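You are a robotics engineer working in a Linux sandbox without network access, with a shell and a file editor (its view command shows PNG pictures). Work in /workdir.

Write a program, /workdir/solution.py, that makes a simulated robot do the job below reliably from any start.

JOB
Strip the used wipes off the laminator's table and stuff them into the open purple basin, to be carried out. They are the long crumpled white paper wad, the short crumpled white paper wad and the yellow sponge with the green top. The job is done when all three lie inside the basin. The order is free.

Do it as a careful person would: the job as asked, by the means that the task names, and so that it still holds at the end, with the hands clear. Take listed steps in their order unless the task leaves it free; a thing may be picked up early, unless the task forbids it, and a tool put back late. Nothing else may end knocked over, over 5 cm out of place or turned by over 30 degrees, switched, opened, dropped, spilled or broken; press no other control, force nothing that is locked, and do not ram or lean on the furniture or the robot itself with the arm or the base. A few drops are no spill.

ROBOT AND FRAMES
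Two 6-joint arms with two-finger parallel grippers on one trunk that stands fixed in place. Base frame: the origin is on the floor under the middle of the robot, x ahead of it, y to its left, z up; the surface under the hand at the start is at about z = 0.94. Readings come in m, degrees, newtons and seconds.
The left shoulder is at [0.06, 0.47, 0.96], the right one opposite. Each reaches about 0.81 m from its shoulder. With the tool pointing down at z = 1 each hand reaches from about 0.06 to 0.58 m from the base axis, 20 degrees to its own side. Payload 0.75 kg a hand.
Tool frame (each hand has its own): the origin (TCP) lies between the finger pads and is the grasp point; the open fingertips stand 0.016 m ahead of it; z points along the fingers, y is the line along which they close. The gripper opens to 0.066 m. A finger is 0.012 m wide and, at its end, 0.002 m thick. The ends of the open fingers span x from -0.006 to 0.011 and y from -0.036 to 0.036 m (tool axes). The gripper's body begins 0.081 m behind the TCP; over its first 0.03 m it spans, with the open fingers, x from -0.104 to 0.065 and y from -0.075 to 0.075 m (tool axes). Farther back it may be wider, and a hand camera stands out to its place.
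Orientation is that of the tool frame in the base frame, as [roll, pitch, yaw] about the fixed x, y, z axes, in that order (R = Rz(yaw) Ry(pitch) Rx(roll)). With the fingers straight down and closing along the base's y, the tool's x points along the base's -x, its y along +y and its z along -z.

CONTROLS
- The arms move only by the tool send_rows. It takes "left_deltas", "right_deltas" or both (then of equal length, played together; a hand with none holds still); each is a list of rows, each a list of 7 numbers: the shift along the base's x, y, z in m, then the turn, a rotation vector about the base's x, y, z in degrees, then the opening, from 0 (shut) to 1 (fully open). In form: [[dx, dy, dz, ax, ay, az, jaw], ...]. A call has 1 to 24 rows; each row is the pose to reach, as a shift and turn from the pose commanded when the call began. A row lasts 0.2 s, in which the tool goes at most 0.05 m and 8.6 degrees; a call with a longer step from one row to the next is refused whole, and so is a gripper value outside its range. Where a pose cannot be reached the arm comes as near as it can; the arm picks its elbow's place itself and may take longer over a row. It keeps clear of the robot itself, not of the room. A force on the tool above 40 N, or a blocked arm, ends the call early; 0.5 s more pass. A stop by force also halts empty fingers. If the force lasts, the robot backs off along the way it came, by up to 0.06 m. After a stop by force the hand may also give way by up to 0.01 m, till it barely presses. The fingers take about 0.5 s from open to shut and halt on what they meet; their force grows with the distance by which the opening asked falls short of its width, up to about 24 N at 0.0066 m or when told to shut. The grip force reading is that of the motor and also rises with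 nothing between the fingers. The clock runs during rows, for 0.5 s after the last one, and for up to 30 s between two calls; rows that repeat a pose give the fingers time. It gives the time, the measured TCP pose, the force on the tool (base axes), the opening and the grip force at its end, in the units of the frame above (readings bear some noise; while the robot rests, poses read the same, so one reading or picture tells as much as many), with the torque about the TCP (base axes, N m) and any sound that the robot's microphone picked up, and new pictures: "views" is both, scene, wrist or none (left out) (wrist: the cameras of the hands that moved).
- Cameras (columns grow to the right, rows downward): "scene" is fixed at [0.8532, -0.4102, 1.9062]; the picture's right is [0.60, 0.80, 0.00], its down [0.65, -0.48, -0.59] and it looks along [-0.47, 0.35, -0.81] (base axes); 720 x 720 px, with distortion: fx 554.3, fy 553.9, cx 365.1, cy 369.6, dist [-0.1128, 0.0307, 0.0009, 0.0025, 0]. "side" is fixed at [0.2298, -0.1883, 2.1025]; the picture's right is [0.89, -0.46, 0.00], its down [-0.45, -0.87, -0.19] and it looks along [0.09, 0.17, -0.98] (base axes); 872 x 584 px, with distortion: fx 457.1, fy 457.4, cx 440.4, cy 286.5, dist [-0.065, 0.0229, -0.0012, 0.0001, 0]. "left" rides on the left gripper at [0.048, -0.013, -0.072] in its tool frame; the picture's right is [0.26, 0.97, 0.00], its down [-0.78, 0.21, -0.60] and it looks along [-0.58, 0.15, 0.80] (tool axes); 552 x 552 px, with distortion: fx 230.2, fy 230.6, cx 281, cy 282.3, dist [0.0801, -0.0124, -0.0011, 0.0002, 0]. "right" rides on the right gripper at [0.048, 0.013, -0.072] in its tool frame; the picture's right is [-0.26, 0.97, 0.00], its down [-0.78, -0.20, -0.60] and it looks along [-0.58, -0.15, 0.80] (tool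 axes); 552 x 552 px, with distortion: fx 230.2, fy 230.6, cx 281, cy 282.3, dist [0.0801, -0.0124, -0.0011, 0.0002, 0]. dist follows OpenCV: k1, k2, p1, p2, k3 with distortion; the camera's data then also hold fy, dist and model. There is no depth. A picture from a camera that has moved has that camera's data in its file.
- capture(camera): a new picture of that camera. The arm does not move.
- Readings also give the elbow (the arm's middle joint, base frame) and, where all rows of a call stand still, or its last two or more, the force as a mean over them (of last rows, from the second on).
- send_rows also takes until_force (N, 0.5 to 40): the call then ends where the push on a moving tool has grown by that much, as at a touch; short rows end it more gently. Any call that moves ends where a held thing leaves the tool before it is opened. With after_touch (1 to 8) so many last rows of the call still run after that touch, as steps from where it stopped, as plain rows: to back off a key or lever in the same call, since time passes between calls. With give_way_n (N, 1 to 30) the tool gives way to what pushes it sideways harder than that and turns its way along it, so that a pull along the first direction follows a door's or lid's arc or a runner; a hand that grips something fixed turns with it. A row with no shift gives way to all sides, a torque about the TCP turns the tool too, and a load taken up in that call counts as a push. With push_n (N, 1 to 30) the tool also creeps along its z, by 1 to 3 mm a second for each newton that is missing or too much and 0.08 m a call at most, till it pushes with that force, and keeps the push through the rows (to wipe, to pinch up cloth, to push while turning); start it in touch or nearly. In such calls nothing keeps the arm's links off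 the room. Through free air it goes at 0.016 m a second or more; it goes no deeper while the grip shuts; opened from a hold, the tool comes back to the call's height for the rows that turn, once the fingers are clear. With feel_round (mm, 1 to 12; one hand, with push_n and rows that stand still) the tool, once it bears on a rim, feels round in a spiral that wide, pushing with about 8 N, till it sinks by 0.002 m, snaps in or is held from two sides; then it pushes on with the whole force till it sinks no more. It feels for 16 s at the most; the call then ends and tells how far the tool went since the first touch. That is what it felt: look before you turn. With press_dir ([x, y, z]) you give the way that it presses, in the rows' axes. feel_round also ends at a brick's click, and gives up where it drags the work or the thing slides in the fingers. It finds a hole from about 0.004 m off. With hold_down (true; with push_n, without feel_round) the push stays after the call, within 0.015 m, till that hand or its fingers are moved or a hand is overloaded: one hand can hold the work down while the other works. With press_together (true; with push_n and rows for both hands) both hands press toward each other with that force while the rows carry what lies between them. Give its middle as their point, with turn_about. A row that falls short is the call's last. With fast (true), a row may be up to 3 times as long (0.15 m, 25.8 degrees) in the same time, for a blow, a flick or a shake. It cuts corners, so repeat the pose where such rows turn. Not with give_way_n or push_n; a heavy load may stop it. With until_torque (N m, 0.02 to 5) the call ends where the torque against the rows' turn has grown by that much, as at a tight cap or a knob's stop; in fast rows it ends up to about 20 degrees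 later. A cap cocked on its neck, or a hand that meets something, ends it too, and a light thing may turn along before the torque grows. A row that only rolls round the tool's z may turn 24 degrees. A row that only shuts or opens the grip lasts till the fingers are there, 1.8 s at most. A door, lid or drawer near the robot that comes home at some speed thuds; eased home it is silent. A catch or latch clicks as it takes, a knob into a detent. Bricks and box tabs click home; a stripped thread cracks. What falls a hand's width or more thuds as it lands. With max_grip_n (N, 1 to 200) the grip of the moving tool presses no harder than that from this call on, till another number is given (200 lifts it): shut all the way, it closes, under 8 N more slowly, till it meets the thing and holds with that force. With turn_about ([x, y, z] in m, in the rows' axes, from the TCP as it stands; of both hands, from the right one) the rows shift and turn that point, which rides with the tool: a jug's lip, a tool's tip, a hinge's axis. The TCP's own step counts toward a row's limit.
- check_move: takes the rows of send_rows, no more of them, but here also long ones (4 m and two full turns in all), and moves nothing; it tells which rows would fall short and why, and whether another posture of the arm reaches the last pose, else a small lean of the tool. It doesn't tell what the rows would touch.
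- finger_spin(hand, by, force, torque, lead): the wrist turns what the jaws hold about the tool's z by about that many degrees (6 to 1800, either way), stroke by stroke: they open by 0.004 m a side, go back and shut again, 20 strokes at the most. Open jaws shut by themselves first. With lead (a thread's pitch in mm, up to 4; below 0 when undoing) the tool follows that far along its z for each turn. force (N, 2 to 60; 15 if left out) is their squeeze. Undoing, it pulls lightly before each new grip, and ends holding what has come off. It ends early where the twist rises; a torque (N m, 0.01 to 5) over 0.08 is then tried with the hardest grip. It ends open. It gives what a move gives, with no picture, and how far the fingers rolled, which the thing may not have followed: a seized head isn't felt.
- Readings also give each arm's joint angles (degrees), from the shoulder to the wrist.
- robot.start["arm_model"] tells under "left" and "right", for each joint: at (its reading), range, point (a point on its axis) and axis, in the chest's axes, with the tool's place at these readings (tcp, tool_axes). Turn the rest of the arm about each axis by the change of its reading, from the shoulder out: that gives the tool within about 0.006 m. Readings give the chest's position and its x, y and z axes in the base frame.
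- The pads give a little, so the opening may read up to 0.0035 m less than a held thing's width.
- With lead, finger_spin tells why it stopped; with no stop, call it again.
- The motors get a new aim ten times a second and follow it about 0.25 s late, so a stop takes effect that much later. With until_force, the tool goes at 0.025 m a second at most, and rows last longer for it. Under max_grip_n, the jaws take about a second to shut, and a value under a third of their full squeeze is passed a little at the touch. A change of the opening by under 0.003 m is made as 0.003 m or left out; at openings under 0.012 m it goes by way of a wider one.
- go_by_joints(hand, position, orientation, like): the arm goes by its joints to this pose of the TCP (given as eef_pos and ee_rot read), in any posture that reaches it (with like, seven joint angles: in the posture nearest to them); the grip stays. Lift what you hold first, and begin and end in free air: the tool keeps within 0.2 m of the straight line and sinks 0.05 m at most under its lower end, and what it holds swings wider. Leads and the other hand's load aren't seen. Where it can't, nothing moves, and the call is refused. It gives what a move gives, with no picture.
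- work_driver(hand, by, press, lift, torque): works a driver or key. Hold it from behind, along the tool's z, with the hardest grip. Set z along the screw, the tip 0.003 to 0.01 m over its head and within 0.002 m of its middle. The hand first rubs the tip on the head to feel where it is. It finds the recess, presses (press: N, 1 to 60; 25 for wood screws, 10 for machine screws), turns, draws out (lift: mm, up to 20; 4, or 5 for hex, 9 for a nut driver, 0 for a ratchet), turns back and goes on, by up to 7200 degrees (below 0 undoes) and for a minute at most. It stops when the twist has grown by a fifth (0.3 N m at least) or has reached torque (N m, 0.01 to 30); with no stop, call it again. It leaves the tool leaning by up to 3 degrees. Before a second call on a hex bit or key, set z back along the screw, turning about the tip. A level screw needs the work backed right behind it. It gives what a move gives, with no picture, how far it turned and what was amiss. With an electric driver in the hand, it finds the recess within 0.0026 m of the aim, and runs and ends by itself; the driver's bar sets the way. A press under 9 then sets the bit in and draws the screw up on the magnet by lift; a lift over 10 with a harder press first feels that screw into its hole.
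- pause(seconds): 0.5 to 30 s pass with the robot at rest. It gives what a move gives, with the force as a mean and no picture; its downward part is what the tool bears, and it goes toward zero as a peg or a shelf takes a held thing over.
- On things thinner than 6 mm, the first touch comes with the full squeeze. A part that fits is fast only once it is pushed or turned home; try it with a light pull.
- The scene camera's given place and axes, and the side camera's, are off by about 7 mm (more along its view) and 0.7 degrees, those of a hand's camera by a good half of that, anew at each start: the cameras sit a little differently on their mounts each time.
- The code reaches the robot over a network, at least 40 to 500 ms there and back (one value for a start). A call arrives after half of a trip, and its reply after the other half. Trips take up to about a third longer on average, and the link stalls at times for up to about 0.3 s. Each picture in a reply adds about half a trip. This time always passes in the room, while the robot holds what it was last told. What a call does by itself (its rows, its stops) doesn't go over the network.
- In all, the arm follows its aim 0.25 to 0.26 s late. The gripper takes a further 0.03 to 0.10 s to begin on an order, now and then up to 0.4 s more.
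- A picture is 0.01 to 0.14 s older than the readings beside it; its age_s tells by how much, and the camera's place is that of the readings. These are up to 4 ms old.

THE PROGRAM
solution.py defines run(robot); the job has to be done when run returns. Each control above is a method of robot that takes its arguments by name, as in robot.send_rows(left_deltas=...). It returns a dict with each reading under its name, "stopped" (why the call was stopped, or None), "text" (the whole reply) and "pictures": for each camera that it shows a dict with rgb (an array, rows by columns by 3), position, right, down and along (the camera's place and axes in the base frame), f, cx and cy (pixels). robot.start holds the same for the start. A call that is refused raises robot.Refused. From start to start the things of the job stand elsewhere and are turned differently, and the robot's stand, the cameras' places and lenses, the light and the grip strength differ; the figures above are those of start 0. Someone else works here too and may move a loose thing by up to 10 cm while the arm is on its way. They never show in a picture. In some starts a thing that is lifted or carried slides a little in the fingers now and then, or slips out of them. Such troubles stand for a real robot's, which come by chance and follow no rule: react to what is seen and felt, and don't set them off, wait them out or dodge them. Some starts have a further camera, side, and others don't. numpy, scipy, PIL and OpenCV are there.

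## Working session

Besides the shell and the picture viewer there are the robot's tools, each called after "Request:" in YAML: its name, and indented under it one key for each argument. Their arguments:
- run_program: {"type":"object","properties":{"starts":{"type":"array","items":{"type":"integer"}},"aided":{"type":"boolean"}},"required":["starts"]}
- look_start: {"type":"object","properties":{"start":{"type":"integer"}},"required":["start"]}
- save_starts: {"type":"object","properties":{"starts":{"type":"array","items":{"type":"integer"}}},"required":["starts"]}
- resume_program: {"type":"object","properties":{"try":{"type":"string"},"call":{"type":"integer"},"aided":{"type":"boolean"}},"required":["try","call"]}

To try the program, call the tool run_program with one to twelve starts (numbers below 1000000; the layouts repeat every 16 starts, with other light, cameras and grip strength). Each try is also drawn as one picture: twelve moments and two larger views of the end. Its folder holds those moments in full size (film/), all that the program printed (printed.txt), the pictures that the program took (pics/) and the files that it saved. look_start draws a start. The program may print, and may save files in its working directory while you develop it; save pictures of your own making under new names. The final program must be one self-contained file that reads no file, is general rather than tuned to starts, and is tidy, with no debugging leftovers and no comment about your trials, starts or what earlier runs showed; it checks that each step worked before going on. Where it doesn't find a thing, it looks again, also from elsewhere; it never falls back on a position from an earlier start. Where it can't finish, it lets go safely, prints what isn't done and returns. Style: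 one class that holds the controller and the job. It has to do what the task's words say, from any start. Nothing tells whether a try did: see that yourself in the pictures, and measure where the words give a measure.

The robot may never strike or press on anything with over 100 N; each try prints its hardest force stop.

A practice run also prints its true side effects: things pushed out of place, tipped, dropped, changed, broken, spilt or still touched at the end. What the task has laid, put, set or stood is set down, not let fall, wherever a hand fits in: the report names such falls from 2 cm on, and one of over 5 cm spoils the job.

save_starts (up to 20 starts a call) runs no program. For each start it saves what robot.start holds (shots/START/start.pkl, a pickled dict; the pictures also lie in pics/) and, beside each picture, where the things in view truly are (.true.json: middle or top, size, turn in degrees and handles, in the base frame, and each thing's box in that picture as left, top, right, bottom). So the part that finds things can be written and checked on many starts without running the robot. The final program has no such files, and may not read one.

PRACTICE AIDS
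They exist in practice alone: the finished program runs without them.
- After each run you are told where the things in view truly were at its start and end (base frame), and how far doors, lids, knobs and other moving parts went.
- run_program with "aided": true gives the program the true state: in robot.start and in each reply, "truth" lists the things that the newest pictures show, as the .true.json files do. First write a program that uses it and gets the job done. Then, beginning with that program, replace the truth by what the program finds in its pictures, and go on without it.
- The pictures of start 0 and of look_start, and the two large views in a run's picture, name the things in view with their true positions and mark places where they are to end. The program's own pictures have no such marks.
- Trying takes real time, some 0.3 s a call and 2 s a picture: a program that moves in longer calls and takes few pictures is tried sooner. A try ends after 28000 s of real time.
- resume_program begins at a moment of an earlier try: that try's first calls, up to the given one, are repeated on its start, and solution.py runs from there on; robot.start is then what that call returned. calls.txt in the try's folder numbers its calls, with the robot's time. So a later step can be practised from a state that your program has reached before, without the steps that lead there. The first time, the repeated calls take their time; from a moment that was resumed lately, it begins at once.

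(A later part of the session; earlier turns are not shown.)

```bash
cd /workdir && wc -l dev/core.py dev/tail.py && cat mk.sh && sed -n 1,420p dev/core.py
```

```text
  860 dev/core.py
   89 dev/tail.py
  949 total
#!/bin/sh
cd /workdir && cat dev/core.py dev/tail.py > solution.py && python3 -c "import solution" && rm -rf __pycache__
"""Strips the used wipes off the laminator's table and lays them into the purple basin.

The fixed cameras give the rough layout. Each hand then measures its own camera and the basin,
lines up on a wipe by sight, carries it on a path planned clear of the basin and of the pile of
sheets, lowers it and looks into the basin to see that it has arrived.
"""
from types import SimpleNamespace as Record

import cv2
import numpy as np
from scipy.optimize import least_squares
from scipy.spatial import ConvexHull
from scipy.spatial.distance import cdist
from scipy.spatial.transform import Rotation

# The room, in metres. A wipe's sizes are (length, width, height) for each way in which it can lie;
# its depth is how far the fingertips go down past its top, and its fall how much room it needs to drop out of them.
TABLE = 0.94
PILE_TOP = 1.17
FLOOR_RADIUS, MOUTH_RADIUS, RIM_RADIUS = 0.115, 0.160, 0.174
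FLOOR_HEIGHT, RIM_HEIGHT = 0.004, 0.126
WIPES = {
    "long wad": Record(colour="white", sizes=[(0.223, 0.054, 0.044)], boxy=False, depth=0.041, fall=0.012),
    "short wad": Record(colour="white", sizes=[(0.122, 0.060, 0.042)], boxy=False, depth=0.037, fall=0.012),
    "sponge": Record(colour="green", sizes=[(0.093, 0.0635, 0.032), (0.093, 0.032, 0.0635)], boxy=True, depth=0.021, fall=0.024),
}

# The arms. Joints: waist, shoulder, elbow, forearm roll, wrist pitch, wrist roll.
SHOULDERS = {"left": np.array([0.06, 0.47, 0.96]), "right": np.array([0.06, -0.47, 0.96])}
UPPER_ARM, FOREARM, WRIST_TO_TCP = 0.3059, 0.300, 0.200
JOINT_LOW = np.radians([-100, -150, 27, -110, 20, -160])
JOINT_HIGH = np.radians([100, -14, 155, 110, 120, 160])
EASY_ELBOW = np.radians(42)
# How far the command has to lead each joint against friction, going down and going up in angle.
LEAD_DOWN = np.radians([-0.2, -1.8, -1.0, -0.2, -0.1, -0.25])
LEAD_UP = np.radians([0.2, 0.4, -0.1, 0.2, 0.5, 0.25])
CHAIN_TO_TOOL = np.array([[0.0, 0.0, 1.0], [0.0, 1.0, 0.0], [-1.0, 0.0, 0.0]])
TOOL_DOWN = np.diag([-1.0, 1.0, -1.0])
GRIP_FORCE = 16
EMPTY_OPENING = 0.004
HOVER_HEIGHT = 0.14
MARGIN = 0.035

# The open hand as balls (x, y, z, radius) in the tool frame, the fingers first; then balls
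# (distance from the wrist, radius) along the forearm.
FINGER_BALLS = 6
HAND_BALLS = np.array(
    [[x, side * y, z, r] for x, y, z, r in
     [(0.005, 0.035, 0.011, 0.005), (0.004, 0.039, -0.005, 0.011), (0.002, 0.046, -0.026, 0.017),
      (0.0, 0.052, -0.050, 0.024), (0.0, 0.048, -0.078, 0.030), (0.0, 0.036, -0.105, 0.030)]
     for side in (-1, 1)]
    + [[0.0, 0.0, -0.09, 0.034], [0.0, 0.0, -0.125, 0.033], [0.0, 0.0, -0.16, 0.032], [0.0, 0.0, -0.2, 0.033],
       [-0.083, 0.0, -0.107, 0.032], [0.053, 0.011, -0.081, 0.014], [0.053, -0.011, -0.081, 0.014]])
FOREARM_BALLS = np.array([[0.05, 0.034], [0.10, 0.042], [0.15, 0.034], [0.21, 0.030], [0.28, 0.038]])
# The end of the open finger on the tool's +y side.
FINGER_END = np.array([[x, y, z] for xs, ys, z in [((-0.0003, 0.0100), (0.0332, 0.0347), 0.016),
                                                   ((-0.0058, 0.0153), (0.0332, 0.0563), -0.020)]
                       for x in xs for y in ys])


def turn(axis, angle):
    """Rotation matrices about a coordinate axis."""
    angle = np.asarray(angle, float)
    a, b = (axis + 1) % 3, (axis + 2) % 3
    matrix = np.zeros(angle.shape + (3, 3))
    matrix[..., axis, axis] = 1
    matrix[..., a, a] = matrix[..., b, b] = np.cos(angle)
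    matrix[..., b, a] = np.sin(angle)
    matrix[..., a, b] = -matrix[..., b, a]
    return matrix


def attitude(heading, pitch=0.0, roll=0.0):
    """Tool axes with the fingers down, leant toward the heading by pitch and sideways by roll."""
    return turn(2, heading) @ turn(1, -np.asarray(pitch)) @ turn(0, roll) @ TOOL_DOWN


def forward(hand, joints):
    """TCP, tool axes and elbow for joint angles."""
    q = np.moveaxis(joints, -1, 0)
    frame = turn(2, q[0]) @ turn(1, q[1])
    elbow = SHOULDERS[hand] + UPPER_ARM * frame[..., 0]
    frame = frame @ turn(1, q[2])
    wrist = elbow + FOREARM * frame[..., 0]
    axes = frame @ turn(0, q[3]) @ turn(1, q[4]) @ turn(0, q[5]) @ CHAIN_TO_TOOL
    return wrist + WRIST_TO_TCP * axes[..., 2], axes, elbow


def inverse(hand, tcp, axes):
    """Elbow-up joint angles for a tool pose; out of reach, the elbow's angle comes out negative."""
    x, y, z = np.moveaxis(tcp - WRIST_TO_TCP * axes[..., 2] - SHOULDERS[hand], -1, 0)
    cosine = (x * x + y * y + z * z - UPPER_ARM ** 2 - FOREARM ** 2) / (2 * UPPER_ARM * FOREARM)
    elbow = np.arccos(np.clip(cosine, -1, 1))
    waist = np.arctan2(y, x)
    shoulder = -np.arctan2(z, np.hypot(x, y)) - np.arctan2(FOREARM * np.sin(elbow), UPPER_ARM + FOREARM * np.cos(elbow))
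    m = np.swapaxes(turn(2, waist) @ turn(1, shoulder + elbow), -1, -2) @ axes @ CHAIN_TO_TOOL.T
    return np.stack([waist, shoulder, elbow - np.maximum(cosine - 1, 0), np.arctan2(m[..., 1, 0], -m[..., 2, 0]),
                     np.arccos(np.clip(m[..., 0, 0], -1, 1)), np.arctan2(m[..., 0, 1], m[..., 0, 2])], -1)


def strain(joints):
    """Cost of postures near the joints' ends. A stretched arm reads its own friction as a high force."""
    beyond = np.maximum(JOINT_LOW - joints, 0) + np.maximum(joints - JOINT_HIGH, 0)
    return 200 * beyond.sum(-1) + 25 * np.maximum(EASY_ELBOW - joints[..., 2], 0) ** 2


def body(hand, joints, load=None):
    """Centres and radii of the balls that cover the hand, the forearm and, last, what the hand holds."""
    tcp, axes, elbow = forward(hand, joints)
    wrist = tcp - WRIST_TO_TCP * axes[..., 2]
    load = np.zeros((0, 4)) if load is None else load
    in_hand, in_load = (tcp[..., None, :] + b[:, :3] @ np.swapaxes(axes, -1, -2) for b in (HAND_BALLS, load))
    in_arm = wrist[..., None, :] + (elbow - wrist)[..., None, :] * FOREARM_BALLS[:, :1] / FOREARM
    return np.concatenate([in_hand, in_arm, in_load], -2), np.r_[HAND_BALLS[:, 3], FOREARM_BALLS[:, 1], load[:, 3]]


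def wipe_balls(wipe):
    """Balls (x, y, z, radius) that fill a wipe where it lies."""
    length, width, height = wipe.size
    radius = min(width, height) / 2
    along = np.linspace(-1, 1, int(length / 0.028) + 1) * (length / 2 - 0.7 * radius)
    spots = np.array([[a, side * (width / 2 - radius), side * max(height - width, 0) / 2]
                      for a in along for side in ((-1, 1) if wipe.boxy else (0,))])
    return np.c_[wipe.centre + spots @ turn(2, wipe.yaw).T, np.full(len(spots), radius)]


def wipe_hull(size, boxy):
    """Points on a wipe's surface about its middle: a box with round corners, or a plump spindle."""
    half = np.array(size) / 2
    angles = np.linspace(0, 2 * np.pi, 16, endpoint=False) + np.pi / 16
    ring = np.c_[np.cos(angles), np.sin(angles)]
    if boxy:
        outline = np.sign(ring) * (half[:2] - 0.007) + 0.007 * ring
        return np.array([[x, y, z] for x, y in outline for z in (-half[2], half[2])])
    along = np.sin(np.linspace(-np.pi / 2, np.pi / 2, 13))
    return np.array([[a, *(point * (1 - abs(a) ** 2.4) ** 0.5)] for a in along for point in ring]) * half


def grasp_pose(wipe, choice, height=0.0):
    """The tool's pose for a choice (place along the wipe, spin, pitch, roll), backed off along the fingers to a height."""
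    along, spin, pitch, roll = np.moveaxis(choice, -1, 0)
    axes = attitude(wipe.yaw + spin, pitch, roll)
    fingers = axes[..., 2]
    tips = np.r_[FINGER_END[:4], FINGER_END[:4] * [1, -1, 1]]
    depth = WIPES[wipe.name].depth + 0.016 * np.abs(np.sin(roll))
    rise = wipe.size[2] / 2 - depth - (axes[..., 2, :] @ tips.T).min(-1) + height
    middle = wipe.centre + along[..., None] * turn(2, wipe.yaw)[:, 0]
    return middle + fingers * (rise / np.minimum(fingers[..., 2], -0.2))[..., None], axes


def squeeze(gaps, margin):
    """Cost that rises steeply as gaps close to less than a margin."""
    return (np.maximum(1 - gaps / margin, 0) ** 3).sum(-1)


def segment_distance(points, start, end):
    way = np.subtract(end, start)
    share = np.clip((points - start) @ way / (way @ way), 0, 1)
    return np.linalg.norm(points - start - share[..., None] * way, axis=-1)


def half_turns(angle):
    """An angle brought to within a quarter turn of zero: a wipe looks the same from both ends."""
    return (angle + np.pi / 2) % np.pi - np.pi / 2


def project(view, points):
    """Pixels of base-frame points; points behind the lens land far outside the picture."""
    local = (points - view.lens) @ view.axes
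    x, y = np.moveaxis(local[..., :2] / np.maximum(local[..., 2:], 1e-3), -1, 0)
    k1, k2, p1, p2, k3 = view.dist
    r2 = np.minimum(x * x + y * y, 3.0)
    gain = 1 + r2 * (k1 + r2 * (k2 + r2 * k3))
    bent = np.stack([x * gain, y * gain], -1)
    bent += (r2 < 3.0)[..., None] * np.stack([2 * p1 * x * y + p2 * (r2 + 2 * x * x),
                                              2 * p2 * x * y + p1 * (r2 + 2 * y * y)], -1)
    return np.where(local[..., 2:] > 0, bent * view.matrix.diagonal()[:2] + view.matrix[:2, 2], -1e4)


def rays(view, pixels):
    """Base-frame directions through pixels."""
    flat = cv2.undistortPoints(np.asarray(pixels, float).reshape(-1, 1, 2), view.matrix, view.dist)[:, 0]
    return np.c_[flat, np.ones(len(flat))] @ view.axes.T


def sample(view, image, points, hidden):
    """An image's values at base-frame points, NaN where they can't be seen."""
    u, v = np.moveaxis(np.rint(project(view, points)).astype(int), -1, 0)
    rows, columns = np.clip(v, 0, image.shape[0] - 1), np.clip(u, 0, image.shape[1] - 1)
    return np.where((rows == v) & (columns == u) & ~hidden[rows, columns], image[rows, columns], np.nan)


def silhouette(view, points):
    """The pixels that the convex hull of base-frame points covers."""
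    mask = np.zeros(view.hidden.shape, np.uint8)
    cv2.fillConvexPoly(mask, cv2.convexHull(np.clip(project(view, points), -2e4, 2e4).astype(np.int32)), 1)
    return mask > 0


def disc(radius):
    return cv2.getStructuringElement(cv2.MORPH_ELLIPSE, (2 * int(radius) + 1,) * 2)


def grow(mask, radius):
    return cv2.dilate(mask.astype(np.uint8), disc(radius)) > 0


def edge_pixels(mask, hidden):
    """Points on a mask's outer edge, without those at hidden parts or at the picture's border."""
    doubled = cv2.resize(mask.astype(np.uint8), None, fx=2, fy=2, interpolation=cv2.INTER_NEAREST)
    contours = cv2.findContours(doubled, cv2.RETR_EXTERNAL, cv2.CHAIN_APPROX_NONE)[0]
    points = np.concatenate([np.zeros((0, 2), int)] + [contour[::4, 0] for contour in contours])
    blocked = hidden.copy()
    blocked[[0, -1]] = blocked[:, [0, -1]] = True
    return points[~grow(blocked, 3)[points[:, 1] // 2, points[:, 0] // 2]] / 2 - 0.25


def outline_error(directions, points):
    """How far rays from the origin pass outside the convex hull of points, in metres."""
    middle = points.mean(0)
    distance = np.linalg.norm(middle)
    across = np.linalg.svd(middle[None])[2][1:].T * distance
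    sides = ConvexHull(points @ across / (points @ middle)[:, None]).equations
    flat = directions @ across / np.maximum(directions @ middle, 1e-6)[:, None]
    return (flat @ sides[:, :2].T + sides[:, 2]).max(1) * distance


def fit(errors, spread, noise):
    """Robust fit of offsets expected within about the spread; gives them and the share of errors that fit."""
    spread = np.asarray(spread, float)
    found = np.zeros(len(spread))
    for scale in (4 * noise, noise):
        def residuals(units):
            error = errors(units * spread) / scale
            return np.r_[np.sign(error) * np.sqrt(np.log1p(error ** 2) * 60 / len(error)), units]
        found = least_squares(residuals, found, max_nfev=25, ftol=1e-4).x
    return found * spread, np.mean(np.abs(errors(found * spread)) < 2.5 * noise)


def grid(xs, ys, z):
    return np.stack(np.broadcast_arrays(xs[:, None], ys[None, :], z), -1)


def contrast_map(plan, size, yaw, cell):
    """For each cell of a plan view: how well a wipe that lay there at this yaw would stand out all round."""
    half = np.array(size[:2]) / 2
    inner = [np.array([[a + da, b] for da in (-0.13, 0.13) for b in (-0.3, 0.3)]) * half for a in (-0.55, 0, 0.55)]
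    outer = [np.c_[np.cos(angles), np.sin(angles)] * (half + 0.028)
             for angles in np.radians(np.arange(0, 360, 45)[:, None] + [-14, 0, 14])]
    margin = int((half[0] + 0.03) / cell) + 1
    padded = np.pad(plan, margin, constant_values=np.nan)

    def level(points):
        steps = np.rint(points @ turn(2, yaw)[:2, :2].T / cell).astype(int) + margin
        return np.mean([padded[i:i + plan.shape[0], j:j + plan.shape[1]] for i, j in steps], 0)

    inside, around = np.array([level(p) for p in inner]), np.array([level(p) for p in outer])
    seen = (np.isfinite(inside).sum(0) >= 2) & (np.isfinite(around).sum(0) >= 5)
    wipe = np.where(seen, np.fmin.reduce(inside), 0)
    around = np.sort(np.nan_to_num(around, nan=-9), 0)
    ground = (2 * around[-3] + around[-1]) / 3
    return np.where(seen, (wipe - ground) * (0.4 + 0.2 * np.isfinite(inside).sum(0)), 0), (wipe + around[-4]) / 2


class WipeClearer:
    def __init__(self, robot):
        self.robot = robot
        self.reply = robot.start
        self.random = np.random.default_rng(0)
        self.arms = {hand: Record(home=self.joints(hand), goal=self.joints(hand), lead=np.zeros(6), load=None, pickup=None, lens_shift=None)
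                     for hand in SHOULDERS}
        self.fixed = [name for name in robot.start["pictures"] if name not in SHOULDERS]
        self.hand = None
        self.basin = None
        self.pile = None
        self.filling = np.zeros((0, 4))
        self.filled = {"white": 0.0, "green": 0.0}
        self.wipes = {}
        self.decoys = []
        self.stowed = set()

    # Readings and pictures

    def pose(self, hand):
        axes = Rotation.from_euler("xyz", self.reply[hand + "_ee_rot"], degrees=True).as_matrix()
        return np.array(self.reply[hand + "_eef_pos"], float), axes

    def joints(self, hand):
        return inverse(hand, *self.pose(hand))

    def capture(self, name):
        return self.view(name, self.robot.capture(camera=name)["pictures"][name])

    def view(self, name, picture):
        """A picture with its camera, its colour measures and the parts of it that the robot hides."""
        red, green, blue = np.moveaxis(np.log(cv2.GaussianBlur(picture["rgb"].astype(np.float32), (0, 0), 0.9) + 6), -1, 0)
        low, high = np.minimum(np.minimum(red, green), blue), np.maximum(np.maximum(red, green), blue)
        view = Record(
            name=name, lens=np.array(picture["position"], float),
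            axes=np.array([picture["right"], picture["down"], picture["along"]], float).T,
            matrix=np.array([[picture["f"], 0, picture["cx"]], [0, picture.get("fy", picture["f"]), picture["cy"]], [0, 0, 1]]),
            dist=np.array(picture.get("dist", np.zeros(5)), float), red=red,
            colours={"white": low - np.maximum(high - low - 0.15, 0), "green": np.maximum(2 * green - red - blue, 0.1)},
            purple=np.minimum(red - 0.15, blue) - green > 0.18, hidden=np.zeros(red.shape, bool))
        if name in SHOULDERS:
            view.tcp, view.tool = self.pose(name)
            shift = self.arms[name].lens_shift
            view.lens += 0 if shift is None else view.tool @ shift
            finger = np.r_[FINGER_END, [[x, y, -0.06] for x in (-0.03, 0.022) for y in (0.0332, 0.08)]]
            for side in (-1, 1):
                view.hidden |= silhouette(view, view.tcp + finger * [1, side, 1] @ view.tool.T)
            view.hidden = grow(view.hidden, 16 if shift is None else 4)
            if view.purple.any():  # The dark fingers mirror the basin's colour.
                view.purple &= ~grow(view.hidden, 12) | (red > np.median(red[view.purple]) - 0.6)
        mask = np.zeros(red.shape, np.uint8)
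        for hand in set(SHOULDERS) - {name}:
            centres, radii = body(hand, self.joints(hand), self.arms[hand].load)
            upper_arm = np.linspace(SHOULDERS[hand], forward(hand, self.joints(hand))[2], 8)
            for centre, radius in zip(np.r_[centres, upper_arm], np.r_[radii, np.full(8, 0.03)]):
                depth = (centre - view.lens) @ view.axes[:, 2]
                if depth > 0.1:
                    pixel = tuple(int(value) for value in project(view, centre))
                    cv2.circle(mask, pixel, int((radius + 0.015) * picture["f"] / depth), 1, -1)
        view.hidden |= mask > 0
        return view

    # Finding things

    def measure_lens(self, view):
        """Where a hand's camera really sits on its mount, from the fingertips seen against the basin."""
        edges = edge_pixels(view.purple, np.zeros_like(view.hidden))
        lens = (view.lens - view.tcp) @ view.tool
        fingers = []
        for side in (-1, 1):
            tip = project(view, view.tcp + view.tool @ [0.005, side * 0.033, 0.016])
            near = edges[np.linalg.norm(edges - tip, axis=1) < 45]
            if len(near) < 25:
                return None
            fingers.append((rays(view, near) @ view.tool, FINGER_END * [1, side, 1] - lens))
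        shift, share = fit(lambda v: np.concatenate([outline_error(d, points - v) for d, points in fingers]),
                           [0.005, 0.005, 0.005], 0.0005)
        return shift if share > 0.55 else None

    def see_basin(self, view):
        """The middle of the basin's foot as one picture shows it, and how much of the rim bears that out."""
        count, labels, stats, _ = cv2.connectedComponentsWithStats((view.purple & ~view.hidden).astype(np.uint8))
        if count < 2 or stats[1:, 4].max() < 1500:
            return None
        mask = np.isin(labels, 1 + np.flatnonzero(stats[1:, 4] > 0.08 * stats[1:, 4].max()))
        hull = np.zeros(mask.shape, np.uint8)
        cv2.fillConvexPoly(hull, cv2.convexHull(cv2.findNonZero(mask.astype(np.uint8))), 1)
        edges = edge_pixels(mask, view.hidden | (cv2.erode(hull, disc(8)) > 0))
        if len(edges) < 40:
            return None
        directions = rays(view, edges)
        angles = np.linspace(0, 2 * np.pi, 60, endpoint=False)
        shape = np.array([[r * np.cos(a), r * np.sin(a), z] for a in angles
                          for r, z in ((RIM_RADIUS, RIM_HEIGHT), (FLOOR_RADIUS + 0.004, 0))])
        on_hand = view.name in SHOULDERS
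        if on_hand and self.basin is not None:
            guess, pivot = self.basin, view.tcp
        else:
            ray = rays(view, np.argwhere(hull).mean(0)[::-1])[0]
            guess = view.lens + ray * (TABLE + 0.8 * RIM_HEIGHT - view.lens[2]) / ray[2]
            guess[2], pivot = TABLE, view.tcp if on_hand else view.lens

        def errors(v):
            lean = Rotation.from_rotvec([v[3], v[4], 0]).as_matrix()
            return outline_error(directions @ lean.T, shape + guess + v[:3] - pivot - lean @ (view.lens - pivot))

        offsets, share = fit(errors, [0.1, 0.1, 0.008, 0.06, 0.06] if on_hand else [0.1, 0.1, 0.002, 1e-4, 1e-4], 0.002)
        weight = share * min(len(edges) / np.count_nonzero(hull) ** 0.5, 1.5)
        return Record(foot=guess + [*offsets[:2], 0], lean=offsets[3:], weight=weight) if weight > 0.25 else None

    def see_filling(self, view):
        """Notes where things lie in the basin, and how much of its floor each colour covers."""
        steps = np.arange(-0.13, 0.131, 0.01)
        cells = self.basin + grid(steps, steps, 0.03)
        cells = cells[np.linalg.norm(cells - self.basin, axis=-1) < 0.135]
        taken = sample(view, ~view.purple, cells, view.hidden) > 0.5
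        green = sample(view, view.colours["green"], cells, view.hidden) > 0.35
        self.filled = {"white": (taken & ~green).sum() * 1e-4, "green": (taken & green).sum() * 1e-4}
        spots = np.unique(np.round((cells[taken] - self.basin) / 0.02), axis=0) * [0.02, 0.02, 0] + [0, 0, 0.03]
        self.filling = np.c_[spots, np.full(len(spots), 0.014)]

    def covered(self, view):
        """Pixels in which the table can't be seen: behind the robot, or behind or in the basin."""
        basin = np.zeros(view.hidden.shape, np.uint8)
        count, labels, stats, _ = cv2.connectedComponentsWithStats(view.purple.astype(np.uint8))
        parts = np.isin(labels, 1 + np.flatnonzero(stats[1:, 4] > 400))
        if parts.any():
            cv2.fillConvexPoly(basin, cv2.convexHull(cv2.findNonZero(parts.astype(np.uint8))), 1)
        return view.hidden | (basin > 0)

    def spot(self, view, name, near=None):
        """Places on the table where a picture shows something like the named wipe, the clearest first."""
        kind, cell, hidden = WIPES[name], 0.005, self.covered(view)
        if near is None:
            xs, ys = np.arange(0.1, 0.98, cell), np.arange(-0.85, 0.8, cell)
        else:
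            xs, ys = (np.arange(-0.28, 0.28, cell) + value for value in near[:2])
        found = []
        for size in kind.sizes:
            cells = grid(xs, ys, TABLE + size[2] / 2)
            plan = sample(view, cv2.GaussianBlur(view.colours[kind.colour], (0, 0), 1.0), cells, hidden).astype(np.float32)
            allowed = np.any([np.linalg.norm(cells - s, axis=-1) < 0.78 for s in SHOULDERS.values()], 0) & (cells[..., 0] > 0.24)
            if near is not None:
                allowed &= np.linalg.norm(cells[..., :2] - near[:2], axis=-1) < 0.15
            allowed &= (cells[..., 1] < self.pile[1]) | (cells[..., 0] < self.pile[0] - 0.04)
            yaws = np.radians(np.arange(0, 180, 10))
            scores, levels = (np.array(maps) for maps in zip(*[contrast_map(plan, size, yaw, cell) for yaw in yaws]))
            scores = np.array([cv2.blur(score.astype(np.float32), (3, 3)) for score in scores]) * allowed
            for _ in range(3):
                k, i, j = np.unravel_index(scores.argmax(), scores.shape)
                if scores[k, i, j] < 0.2:
                    break
                rough = Record(name=name, boxy=kind.boxy, size=size, centre=cells[i, j], yaw=yaws[k],
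                               contrast=scores[k, i, j], level=levels[k, i, j])
                found.append(self.trace(view, rough, hidden))
                scores[:, np.linalg.norm(cells - cells[i, j], axis=-1) < size[0] / 2 + 0.02] = 0
```

```bash
cd /workdir && sed -n 420,860p dev/core.py
```

```text
                scores[:, np.linalg.norm(cells - cells[i, j], axis=-1) < size[0] / 2 + 0.02] = 0
        return sorted((wipe for wipe in found if wipe is not None), key=lambda wipe: -wipe.score)

    def trace(self, view, wipe, hidden):
        """Fits a wipe's shape to its outline in a picture, starting from where it is thought to lie."""
        shape = wipe_hull(wipe.size, wipe.boxy)
        points = wipe.centre + shape @ turn(2, wipe.yaw).T
        pixels_per_m = view.matrix[0, 0] / np.linalg.norm(wipe.centre - view.lens)
        mask = (view.colours[WIPES[wipe.name].colour] > wipe.level) & ~hidden
        mask = cv2.morphologyEx(mask.astype(np.uint8), cv2.MORPH_CLOSE, disc((0.003 if wipe.boxy else 0.0015) * pixels_per_m))
        mask = cv2.morphologyEx(mask, cv2.MORPH_OPEN, disc(max(0.002 * pixels_per_m, 1)))
        region = silhouette(view, wipe.centre + shape * (1 + 0.05 / np.array(wipe.size)) @ turn(2, wipe.yaw).T)
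        labels = cv2.connectedComponents(mask * region)[1]
        overlap = np.bincount(labels[silhouette(view, points)], minlength=2)[1:]
        edges = edge_pixels(labels == 1 + overlap.argmax(), hidden)
        if overlap.max() < 20 or len(edges) < 15:
            return None
        directions = rays(view, edges[::len(edges) // 200 + 1])
        on_hand = view.name in SHOULDERS
        pivot = view.tcp if on_hand else view.lens

        def errors(v):
            lean = Rotation.from_rotvec([v[4], v[5], 0]).as_matrix()
            placed = wipe.centre + v[:3] + shape @ turn(2, wipe.yaw + v[3]).T
            return outline_error(directions @ lean.T, placed - pivot - lean @ (view.lens - pivot))

        sharp = on_hand and wipe.boxy
        offsets, share = fit(errors, [0.03, 0.03, 0.002 if sharp else 1e-4, 0.4] + [0.05 if sharp else 1e-4] * 2,
                             0.0012 if sharp else 0.003)
        if share < 0.5:
            return None
        return Record(**{**vars(wipe), "centre": wipe.centre + offsets[:3], "yaw": wipe.yaw + offsets[3],
                         "score": wipe.contrast * share ** 2, "share": share, "lean": offsets[4:]})

    def see_wipes(self, view, names, near=None):
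        """What one picture shows of the named wipes. A part of one wad doesn't count as the other."""
        colours = {WIPES[name].colour for name in names}
        found = [wipe for name, kind in WIPES.items() if kind.colour in colours and name not in self.stowed
                 for wipe in self.spot(view, name, near)]
        kept = []
        for wipe in sorted(found, key=lambda wipe: -wipe.score):
            if all(np.linalg.norm(wipe_balls(other)[:, :2] - wipe.centre[:2], axis=1).min() > 0.03 for other in kept):
                kept.append(wipe)
        return [wipe for wipe in kept if wipe.name in names]

    def see_pile(self, views):
        """The corner (x, y) of the pile of sheets before the left arm: where no view sees through to the dark mat."""
        xs, ys = np.arange(0.3, 0.86, 0.01), np.arange(0.28, 0.8, 0.01)
        columns = np.stack([grid(xs, ys, z) for z in np.linspace(TABLE + 0.015, PILE_TOP - 0.025, 12)])
        free, solid = np.zeros(columns.shape[1:3], bool), 0
        for view in views:
            hidden = self.covered(view)
            mat = sample(view, view.red, grid(xs[15:], np.arange(0.1, 0.42, 0.01), TABLE), hidden)
            if np.isfinite(mat).sum() > 50:
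                above = sample(view, cv2.GaussianBlur(view.red, (0, 0), 1.5), columns, hidden) - np.nanpercentile(mat, 40)
                free |= (above < 0.35).any(0)
                solid = solid + (above >= 0.35).sum(0)
        count, labels, stats, _ = cv2.connectedComponentsWithStats((~free & (solid >= 3)).astype(np.uint8), connectivity=4)
        if count < 2 or stats[1:, 4].max() < 30:
            return None
        pile = labels == 1 + stats[1:, 4].argmax()
        return np.percentile(ys[pile.argmax(1)[pile.any(1)]], 25)

    def note_wipes(self, views):
        """Keeps the likeliest place of each wipe that is still out; cameras that agree bear each other out."""
        names = [name for name in WIPES if name not in self.stowed]
        sightings = [wipe for view in views for wipe in self.see_wipes(view, names)]
        for wipe in self.wipes.values():
            wipe.trust *= 0.8
        for wipe in sightings:
            alike = [other for other in sightings
                     if other.name == wipe.name and np.linalg.norm(other.centre - wipe.centre) < 0.05]
            scores = [other.score for other in alike]
            doubts = sum(name == wipe.name and np.linalg.norm(place - wipe.centre) < 0.05 for name, place in self.decoys)
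            doubts += (wipe.centre[1] > self.pile[1]) + (wipe.size != WIPES[wipe.name].sizes[0])
            trust = (sum(scores) + wipe.score) / 2 * 0.5 ** doubts
            if trust > (self.wipes[wipe.name].trust if wipe.name in self.wipes else 0.1):
                centre = np.average([other.centre for other in alike], 0, scores)
                self.wipes[wipe.name] = Record(**{**vars(wipe), "centre": centre, "trust": trust})

    def note_basin(self, views):
        """Finds the basin with the fixed cameras, or follows it; tells whether it stands somewhere new."""
        seen = [basin for basin in map(self.see_basin, views) if basin is not None]
        if seen:
            foot = np.average([basin.foot for basin in seen], 0, [basin.weight ** 2 for basin in seen])
            if self.basin is None or np.linalg.norm(foot - self.basin) > 0.03:
                self.basin = foot
                return True
        if self.basin is None:
            raise RuntimeError("the basin is not in sight")
        return False

    def look_round(self, *more):
        views = [self.capture(name) for name in self.fixed]
        self.note_basin(views)
        if self.pile is None:
            side = self.see_pile(views + list(more))
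            self.pile = np.array([forward("left", self.arms["left"].home)[0][0] + 0.08, 0.4 if side is None else side])
        self.note_wipes(views + list(more))

    # Planning

    def search(self, cost, middle, spread, rounds=24, count=120):
        """Cross-entropy search for the cheapest choice; gives it and its cost."""
        best = middle = np.array(middle, float)
        scatter = np.diag(np.square(spread))
        for _ in range(rounds):
            choices = self.random.multivariate_normal(middle, scatter, count)
            choices[0] = best
            costs = cost(choices)
            elite = choices[np.argsort(costs)[:count // 7]]
            scatter = 0.55 * scatter + 0.45 * (elite - middle).T @ (elite - middle) / len(elite)
            best, middle = elite[0], elite.mean(0)
        return best, costs.min()

    def gaps(self, hand, joints, without=None):
        """For each ball of the arm and its load: the gap to basin and pile, to the table, and to the wipes that lie about."""
        centres, radii = body(hand, joints, self.arms[hand].load)
        local = centres - self.basin
        section = np.stack([np.hypot(local[..., 0], local[..., 1]), local[..., 2]], -1)
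        mouth = (MOUTH_RADIUS, RIM_HEIGHT)
        basin = np.minimum(segment_distance(section, (FLOOR_RADIUS, 0.0), mouth),
                           segment_distance(section, mouth, (RIM_RADIUS, RIM_HEIGHT)))
        outside = (centres - [*self.pile, PILE_TOP]) * [-1, -1, 1]
        pile = np.linalg.norm(np.maximum(outside, 0), axis=-1) + np.minimum(outside.max(-1), 0)
        balls = np.concatenate([self.filling + [*self.basin, 0]]
                               + [wipe_balls(wipe) for name, wipe in self.wipes.items() if name != without])
        loose, low = np.ones(basin.shape), local[..., 2] < 0.11
        if len(balls) and low.any():
            loose[low] = (cdist(centres[low], balls[:, :3]) - balls[:, 3]).min(-1)
        return Record(walls=np.minimum(basin, pile) - radii, table=local[..., 2] - radii, loose=loose - radii, section=section)

    def plan_grasp(self, hand, wipe):
        """How best to take a wipe: square across it, near its middle, within reach and clear of everything else."""
        heights = np.linspace(0, HOVER_HEIGHT, 6)
        slack = wipe.size[0] / 2 - 0.03

        def postures(choices):
            return inverse(hand, *grasp_pose(wipe, choices[:, None], heights))

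        def cost(choices):
            along, spin, pitch, roll = choices.T
            joints = postures(choices)
            gaps = self.gaps(hand, joints, wipe.name)
            near = 3 * squeeze(gaps.walls, MARGIN) + squeeze(gaps.loose, 0.02) + squeeze(gaps.table[..., FINGER_BALLS:], 0.02)
            stiffness = 4 if wipe.boxy else 1
            return ((near + strain(joints)).max(-1) + 0.05 * joints[:, 0, 5] ** 2
                    + 1.5 * (along * np.cos(spin) / slack + 0.2) ** 2 + 3 * (along / slack) ** 6
                    + 2 * (pitch - 0.35) ** 2 + 30 * np.maximum(np.abs(pitch) - 0.8, 0) ** 2
                    + stiffness * (8 * roll ** 2 + 20 * half_turns(spin) ** 2) + 200 * np.maximum(np.abs(roll) - 0.55, 0) ** 2)

        choice, price = min((self.search(cost, [0, spin, 0.3, 0], [slack / 3, 0.1, 0.3, 0.2]) for spin in (0, np.pi)),
                            key=lambda result: result[1])
        joints = postures(choice[None])
        usable = joints[..., 2].min() > JOINT_LOW[2] - 0.05 and self.gaps(hand, joints).walls.min() > 0.002
        return choice, price if usable else np.inf

    def plan_release(self, hand, fall):
        """The posture in which to let go: the load low in the basin and the hand well clear of the rim."""
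        held = len(self.arms[hand].load)
        way = self.basin - SHOULDERS[hand]
        heading = np.arctan2(way[1], way[0])

        def postures(choices):
            axes = (attitude(heading, choices[:, 3], choices[:, 4]) @ turn(2, choices[:, 5]))[:, None]
            return inverse(hand, self.basin + choices[:, None, :3] - np.array([[0], [0.04]]) * axes[..., 2], axes)

        def cost(choices):
            joints = postures(choices)
            gaps = self.gaps(hand, joints)
            radius, height = np.moveaxis(gaps.section[:, 0, -held:], -1, 0)
            wall = FLOOR_RADIUS + (MOUTH_RADIUS - FLOOR_RADIUS) * np.minimum(height / RIM_HEIGHT, 1)
            under = np.minimum(gaps.table[:, 0] - FLOOR_HEIGHT, gaps.loose[:, 0]) - (fall - 0.008)
            return (strain(joints).max(-1) + 3 * squeeze(gaps.walls[..., :-held], MARGIN).max(-1)
                    + 3 * squeeze(wall - radius - self.arms[hand].load[:, 3], 0.02) + 2 * squeeze(under, 0.012)
                    + 35 * height.mean(-1) + 25 * under[:, -held:].min(-1) + 0.3 * choices[:, 5] ** 2)

        choice, _ = min((self.search(cost, [0, 0, 0.1, 0.6, 0, spin], [0.04, 0.04, 0.03, 0.15, 0.15, 0.4], 30)
                         for spin in (-0.6, 0, 0.6)), key=lambda result: result[1])
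        joints = postures(choice[None])[0, 0]
        gaps = self.gaps(hand, joints)
        if gaps.walls[:-held].min() < 0.005 or gaps.section[-held:, 0].max() > MOUTH_RADIUS:
            raise RuntimeError("the hand can't reach into the basin")
        return joints

    def plan_route(self, hand, goal):
        """A smooth curve of postures from where the arm is to a goal, above the basin's rim as far as can be."""
        ends = np.array([self.joints(hand), goal])

        def curve(choices, count):
            t = np.linspace(0, 1, count)[:, None]
            return (ends[0] + t * (ends[1] - ends[0])
                    + 3 * t * (1 - t) * ((1 - t) * choices[:, None, :6] + t * choices[:, None, 6:]))

        def cost(choices):
            joints = curve(choices, 22)
            gaps = self.gaps(hand, joints)
            near = 3 * squeeze(gaps.walls, MARGIN) + squeeze(gaps.loose, 0.012) + squeeze(gaps.table, 0.02)
            low = 6 * np.maximum(RIM_HEIGHT + 0.02 - gaps.table.min(-1), 0)
            return (near + low + strain(joints)).sum(-1) / 4 + 2 * np.square(choices).sum(-1)

        needed = min(self.gaps(hand, ends).walls.min() - 0.004, 0.008)
        for lift in (0.1, 0.3, 0.5):
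            choice, _ = self.search(cost, np.tile([0, -lift, 0, 0, 0, 0], 2), np.tile([0.1, 0.12, 0.12, 0.1, 0.12, 0.12], 2), 22, 84)
            joints = curve(choice[None], 60)[0]
            if self.gaps(hand, joints).walls.min() > needed and joints[:, 2].min() > JOINT_LOW[2] - 0.08:
                return joints
        raise RuntimeError("there is no clear way for the arm")

    def lookout(self, hand, target, pitch):
        """A posture from which the hand's camera overlooks a place, with hand and load above the rim."""
        way = target[:2] - SHOULDERS[hand][:2]
        axes = attitude(np.arctan2(way[1], way[0]), pitch)
        load = self.arms[hand].load
        hang = 0 if load is None else (load[:, 3] - load[:, :3] @ axes[2]).max()
        height = TABLE + RIM_HEIGHT + max(0.095, hang + 0.05)
        distance = np.linalg.norm(way)
        for reach in np.arange(max(distance - 0.145, 0.25), 0.2, -0.01):
            joints = inverse(hand, np.r_[SHOULDERS[hand][:2] + way * reach / distance, height], axes)
            if joints[2] > EASY_ELBOW and self.gaps(hand, joints).walls.min() > 0.025:
                break
        return joints

    # Moving

    def holding(self, hand):
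        return self.reply[hand + "_opening"] > EMPTY_OPENING

    def follow(self, hand, path, pace=0.028, look=False):
        """Drives an arm through postures, leading its joints against their friction. With look, gives the hand's view."""
        arm = self.arms[hand]
        path = np.r_[[self.joints(hand)], path]
        tcp, axes, _ = forward(hand, path)
        turns = Rotation.from_matrix(axes[1:] @ np.swapaxes(axes[:-1], 1, 2)).magnitude()
        steps = np.maximum(np.linalg.norm(np.diff(tcp, axis=0), axis=1) / pace, turns / np.radians(5))
        progress = np.r_[0, np.cumsum(steps + 1e-6)]
        strides = np.r_[0.5, np.ones(int(progress[-1])), 0.55, 0.25, 0.1, 0]
        path = np.array([np.interp(np.cumsum(strides) / strides.sum() * progress[-1], progress, angles) for angles in path.T]).T
        stops = 0
        while len(path):
            part, before = path[:24], self.joints(hand)
            lead = wanted = arm.lead + 0.4 * (arm.goal - before)
            origin, origin_axes, _ = forward(hand, before + lead)
            rows = []
            for joints in part:
                change = 6 * (joints - before)
                wanted = np.clip(wanted + change, np.minimum(LEAD_DOWN, wanted + np.abs(change)), np.maximum(LEAD_UP, wanted - np.abs(change)))
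                lead = lead + np.clip(wanted - lead, -0.012, 0.012)
                arm.goal, arm.lead, before = joints, lead, joints
                tcp, axes, _ = forward(hand, joints + lead)
                twist = Rotation.from_matrix(axes @ origin_axes.T).as_rotvec(degrees=True)
                rows.append(np.r_[tcp - origin, twist, arm.load is None].tolist())
            self.reply = self.robot.send_rows(**{hand + "_deltas": rows})
            stopped = self.reply["stopped"]
            if stopped:
                self.reply = self.robot.pause(seconds=1.0)
                arm.goal, arm.lead, stops = self.joints(hand), np.zeros(6), stops + 1
            if arm.load is not None and not self.holding(hand):
                arm.load = None
                raise RuntimeError("it slipped out of the fingers")
            if not stopped:
                path = path[24:]
            elif stops < 4 and self.joints(hand)[2] < EASY_ELBOW:
                here = self.joints(hand)
                path = path[np.linalg.norm(part - here, axis=1).argmin():]
                path = np.r_[[(here + path[0]) / 2], path]
            else:
                raise RuntimeError(stopped)
        return self.capture(hand) if look else None

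    def slide(self, hand, tcp, axes, pace=0.02, look=False):
        """A straight move of the tool."""
        start, start_axes = self.pose(hand)
        shares = np.linspace(0, 1, 9)[1:, None]
        twist = Rotation.from_matrix(axes @ start_axes.T).as_rotvec()
        path = inverse(hand, start + shares * (tcp - start), Rotation.from_rotvec(shares * twist).as_matrix() @ start_axes)
        return self.follow(hand, path, pace, look)

    def set_jaws(self, hand, opening):
        self.reply = self.robot.send_rows(**{hand + "_deltas": [[0, 0, 0, 0, 0, 0, opening]] * (3 if opening else 6)}, max_grip_n=GRIP_FORCE)

    def let_go(self, hand):
        """Opens the fingers and draws them back. A wipe can cling between them, so they shut once more to feel for it."""
        self.arms[hand].load = None
        tcp, axes = self.pose(hand)
        self.set_jaws(hand, 1)
        for back in (0.03, 0.03, 0.045, 0.045, 0.06) if tcp[2] < TABLE + RIM_HEIGHT else ():
            self.slide(hand, tcp - back * axes[:, 2], axes)
            self.set_jaws(hand, 0)
            clings = self.holding(hand)
            self.set_jaws(hand, 1)
            if not clings:
                return

    def park(self):
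        if self.hand is not None:
            self.follow(self.hand, self.plan_route(self.hand, self.arms[self.hand].home))
            self.hand = None

    # The job

    def survey(self, hand):
        """Looks into the basin with a hand's camera. From then on places are measured as that arm reaches them."""
        arm = self.arms[hand]
        if self.hand != hand:
            self.park()
            self.hand = hand
        for _ in range(3):
            view = self.follow(hand, self.plan_route(hand, self.lookout(hand, self.basin, 0.52)), look=True)
            if arm.lens_shift is None:
                arm.lens_shift = self.measure_lens(view)
                view = self.capture(hand)
            seen = self.see_basin(view)
            if seen is None:
                self.look_round()
                continue
            moved, self.basin = np.linalg.norm(seen.foot - self.basin), seen.foot
            if moved < 0.04:
                view.axes = Rotation.from_rotvec([*seen.lean, 0]).as_matrix() @ view.axes
                view.lens = view.tcp + Rotation.from_rotvec([*seen.lean, 0]).apply(view.lens - view.tcp)
                return view
        raise RuntimeError("the hand's camera doesn't show the basin")

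    def locate(self, name):
        """Where a wipe lies. If the fixed cameras don't show it, the arms move aside and the hands' cameras search."""
        self.look_round()
        places = [np.array([x, side * y]) for side in (1, -1) for x, y in ((0.4, 0.25), (0.7, 0.3), (0.6, 0.0), (0.3, 0.0))]
        for place in sorted(places + [np.array([0.45, -0.6])], key=lambda place: (place[1] < 0) == (self.hand != "right")):
            if name in self.wipes and self.wipes[name].trust > 0.3 * (0.6 if WIPES[name].boxy else 1):
                break
            hand = "left" if place[1] >= 0 else "right"
            if hand != self.hand:
                self.see_filling(self.survey(hand))
            self.look_round(self.follow(hand, self.plan_route(hand, self.lookout(hand, place, 0.0)), look=True))
        if name not in self.wipes:
            raise RuntimeError("it is nowhere in sight")
        return self.wipes[name]

    def sight(self, view, wipe, close):
        """The wipe as the hand's camera shows it now, near where it was."""
        found = self.see_wipes(view, [wipe.name], wipe.centre)
        if not found and close:
            found = [seen for seen in [self.trace(view, wipe, self.covered(view))] if seen is not None and seen.share > 0.75]
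        if not found:
            self.decoys.append((wipe.name, self.wipes.pop(wipe.name).centre))
            raise RuntimeError("it isn't under the hand")
        seen = found[0]
        seen.yaw, seen.trust = wipe.yaw + half_turns(seen.yaw - wipe.yaw), 1.0
        self.wipes[wipe.name] = seen
        return seen

    def line_up(self, hand, wipe):
        """Brings the open fingers by sight to just above a wipe; gives the wipe's place and the grasp."""
        for _ in range(4):
            planned = wipe
            choice, price = self.plan_grasp(hand, wipe)
            if not np.isfinite(price):
                raise RuntimeError("the hand can't get at it")
            view = self.follow(hand, self.plan_route(hand, inverse(hand, *grasp_pose(wipe, choice, HOVER_HEIGHT))), look=True)
            if self.note_basin([self.capture(name) for name in self.fixed]):
                continue
            last = WIPES[wipe.name].depth + 0.012 + 0.04 * abs(np.sin(choice[3]))
            for height in (0.085, last, last, last, None):
                wipe = self.sight(view, wipe, wipe is not planned)
                if np.linalg.norm((wipe.centre - planned.centre)[:2]) > 0.03 or abs(wipe.yaw - planned.yaw) > 0.25:
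                    break
                tcp, axes = self.pose(hand)
                aim, aim_axes = grasp_pose(wipe, choice, last)
                miss = np.abs((aim - tcp) @ axes)
                askew = abs(aim_axes[:, 0] @ axes[:, 1])
                if height is None or (miss < [0.008, 0.002 if wipe.boxy else 0.003, 0.012]).all() and askew < 0.06:
                    return wipe, choice
                view = self.slide(hand, *grasp_pose(wipe, choice, height), look=True)
        raise RuntimeError("it doesn't stay in place")

    def pick(self, hand, wipe):
        arm = self.arms[hand]
        wipe, choice = self.line_up(hand, wipe)
        self.slide(hand, *grasp_pose(wipe, choice), pace=0.008)
        self.set_jaws(hand, 0)
        if not self.holding(hand):
            raise RuntimeError("the fingers shut on nothing")
        tcp, axes = self.pose(hand)
        balls = wipe_balls(self.wipes.pop(wipe.name))
        square = turn(2, half_turns(choice[1]))
        arm.load, arm.pickup = np.c_[(balls[:, :3] - tcp) @ square.T @ axes, balls[:, 3]], (tcp, axes)
        self.slide(hand, *grasp_pose(wipe, choice, 0.035), pace=0.012)
        self.note_basin([self.capture(name) for name in self.fixed])

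    def stow(self, hand, name):
        """Carries the load to the basin, sees whether that still stands where it did, and lays the load in."""
        self.survey(hand)
        self.follow(hand, self.plan_route(hand, self.plan_release(hand, WIPES[name].fall)), pace=0.016)
        self.let_go(hand)

    def clear(self, name):
        """Takes one wipe into the basin and looks whether it has arrived, also when it was lost on the way."""
        wipe = self.locate(name)
        hand = min(SHOULDERS, key=lambda side: self.plan_grasp(side, wipe)[1])
        if hand != self.hand:
            self.see_filling(self.survey(hand))
        colour = WIPES[name].colour
        before, released = self.filled[colour], False
        try:
            self.pick(hand, wipe)
            self.stow(hand, name)
            released = True
        except (RuntimeError, self.robot.Refused) as trouble:
            print(f"The {name} isn't in yet: {trouble}")
            self.put_back(hand)
        self.see_filling(self.survey(hand))
        gain = (self.filled[colour] - before) / (wipe.size[0] * wipe.size[1])
        if (0.1 if released else 0.4) < gain < 2.5:
            self.stowed.add(name)
            self.wipes.pop(name, None)

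    def put_back(self, hand):
        """Empties a hand safely: what it still holds goes back to where it was picked up."""
        arm = self.arms[hand]
        if arm.load is not None:
            tcp, axes = arm.pickup
            self.follow(hand, self.plan_route(hand, inverse(hand, tcp - 0.1 * axes[:, 2], axes)))
            self.slide(hand, tcp + [0, 0, 0.005], axes, pace=0.012)
        self.let_go(hand)

    def work(self):
        tries = dict.fromkeys(WIPES, 0)
        while todo := [name for name in WIPES if name not in self.stowed and tries[name] < 6]:
            name = min(todo, key=lambda name: tries[name] // 2)
            tries[name] += 1
            try:
                self.clear(name)
            except (RuntimeError, self.robot.Refused) as trouble:
                print(f"The {name} isn't in yet: {trouble}")
        self.park()
        left = [name for name in WIPES if name not in self.stowed]
        print("Not done, not seen in the basin: " + ", ".join(left) if left else "All three wipes lie in the basin.")


def run(robot):
    WipeClearer(robot).work()
```

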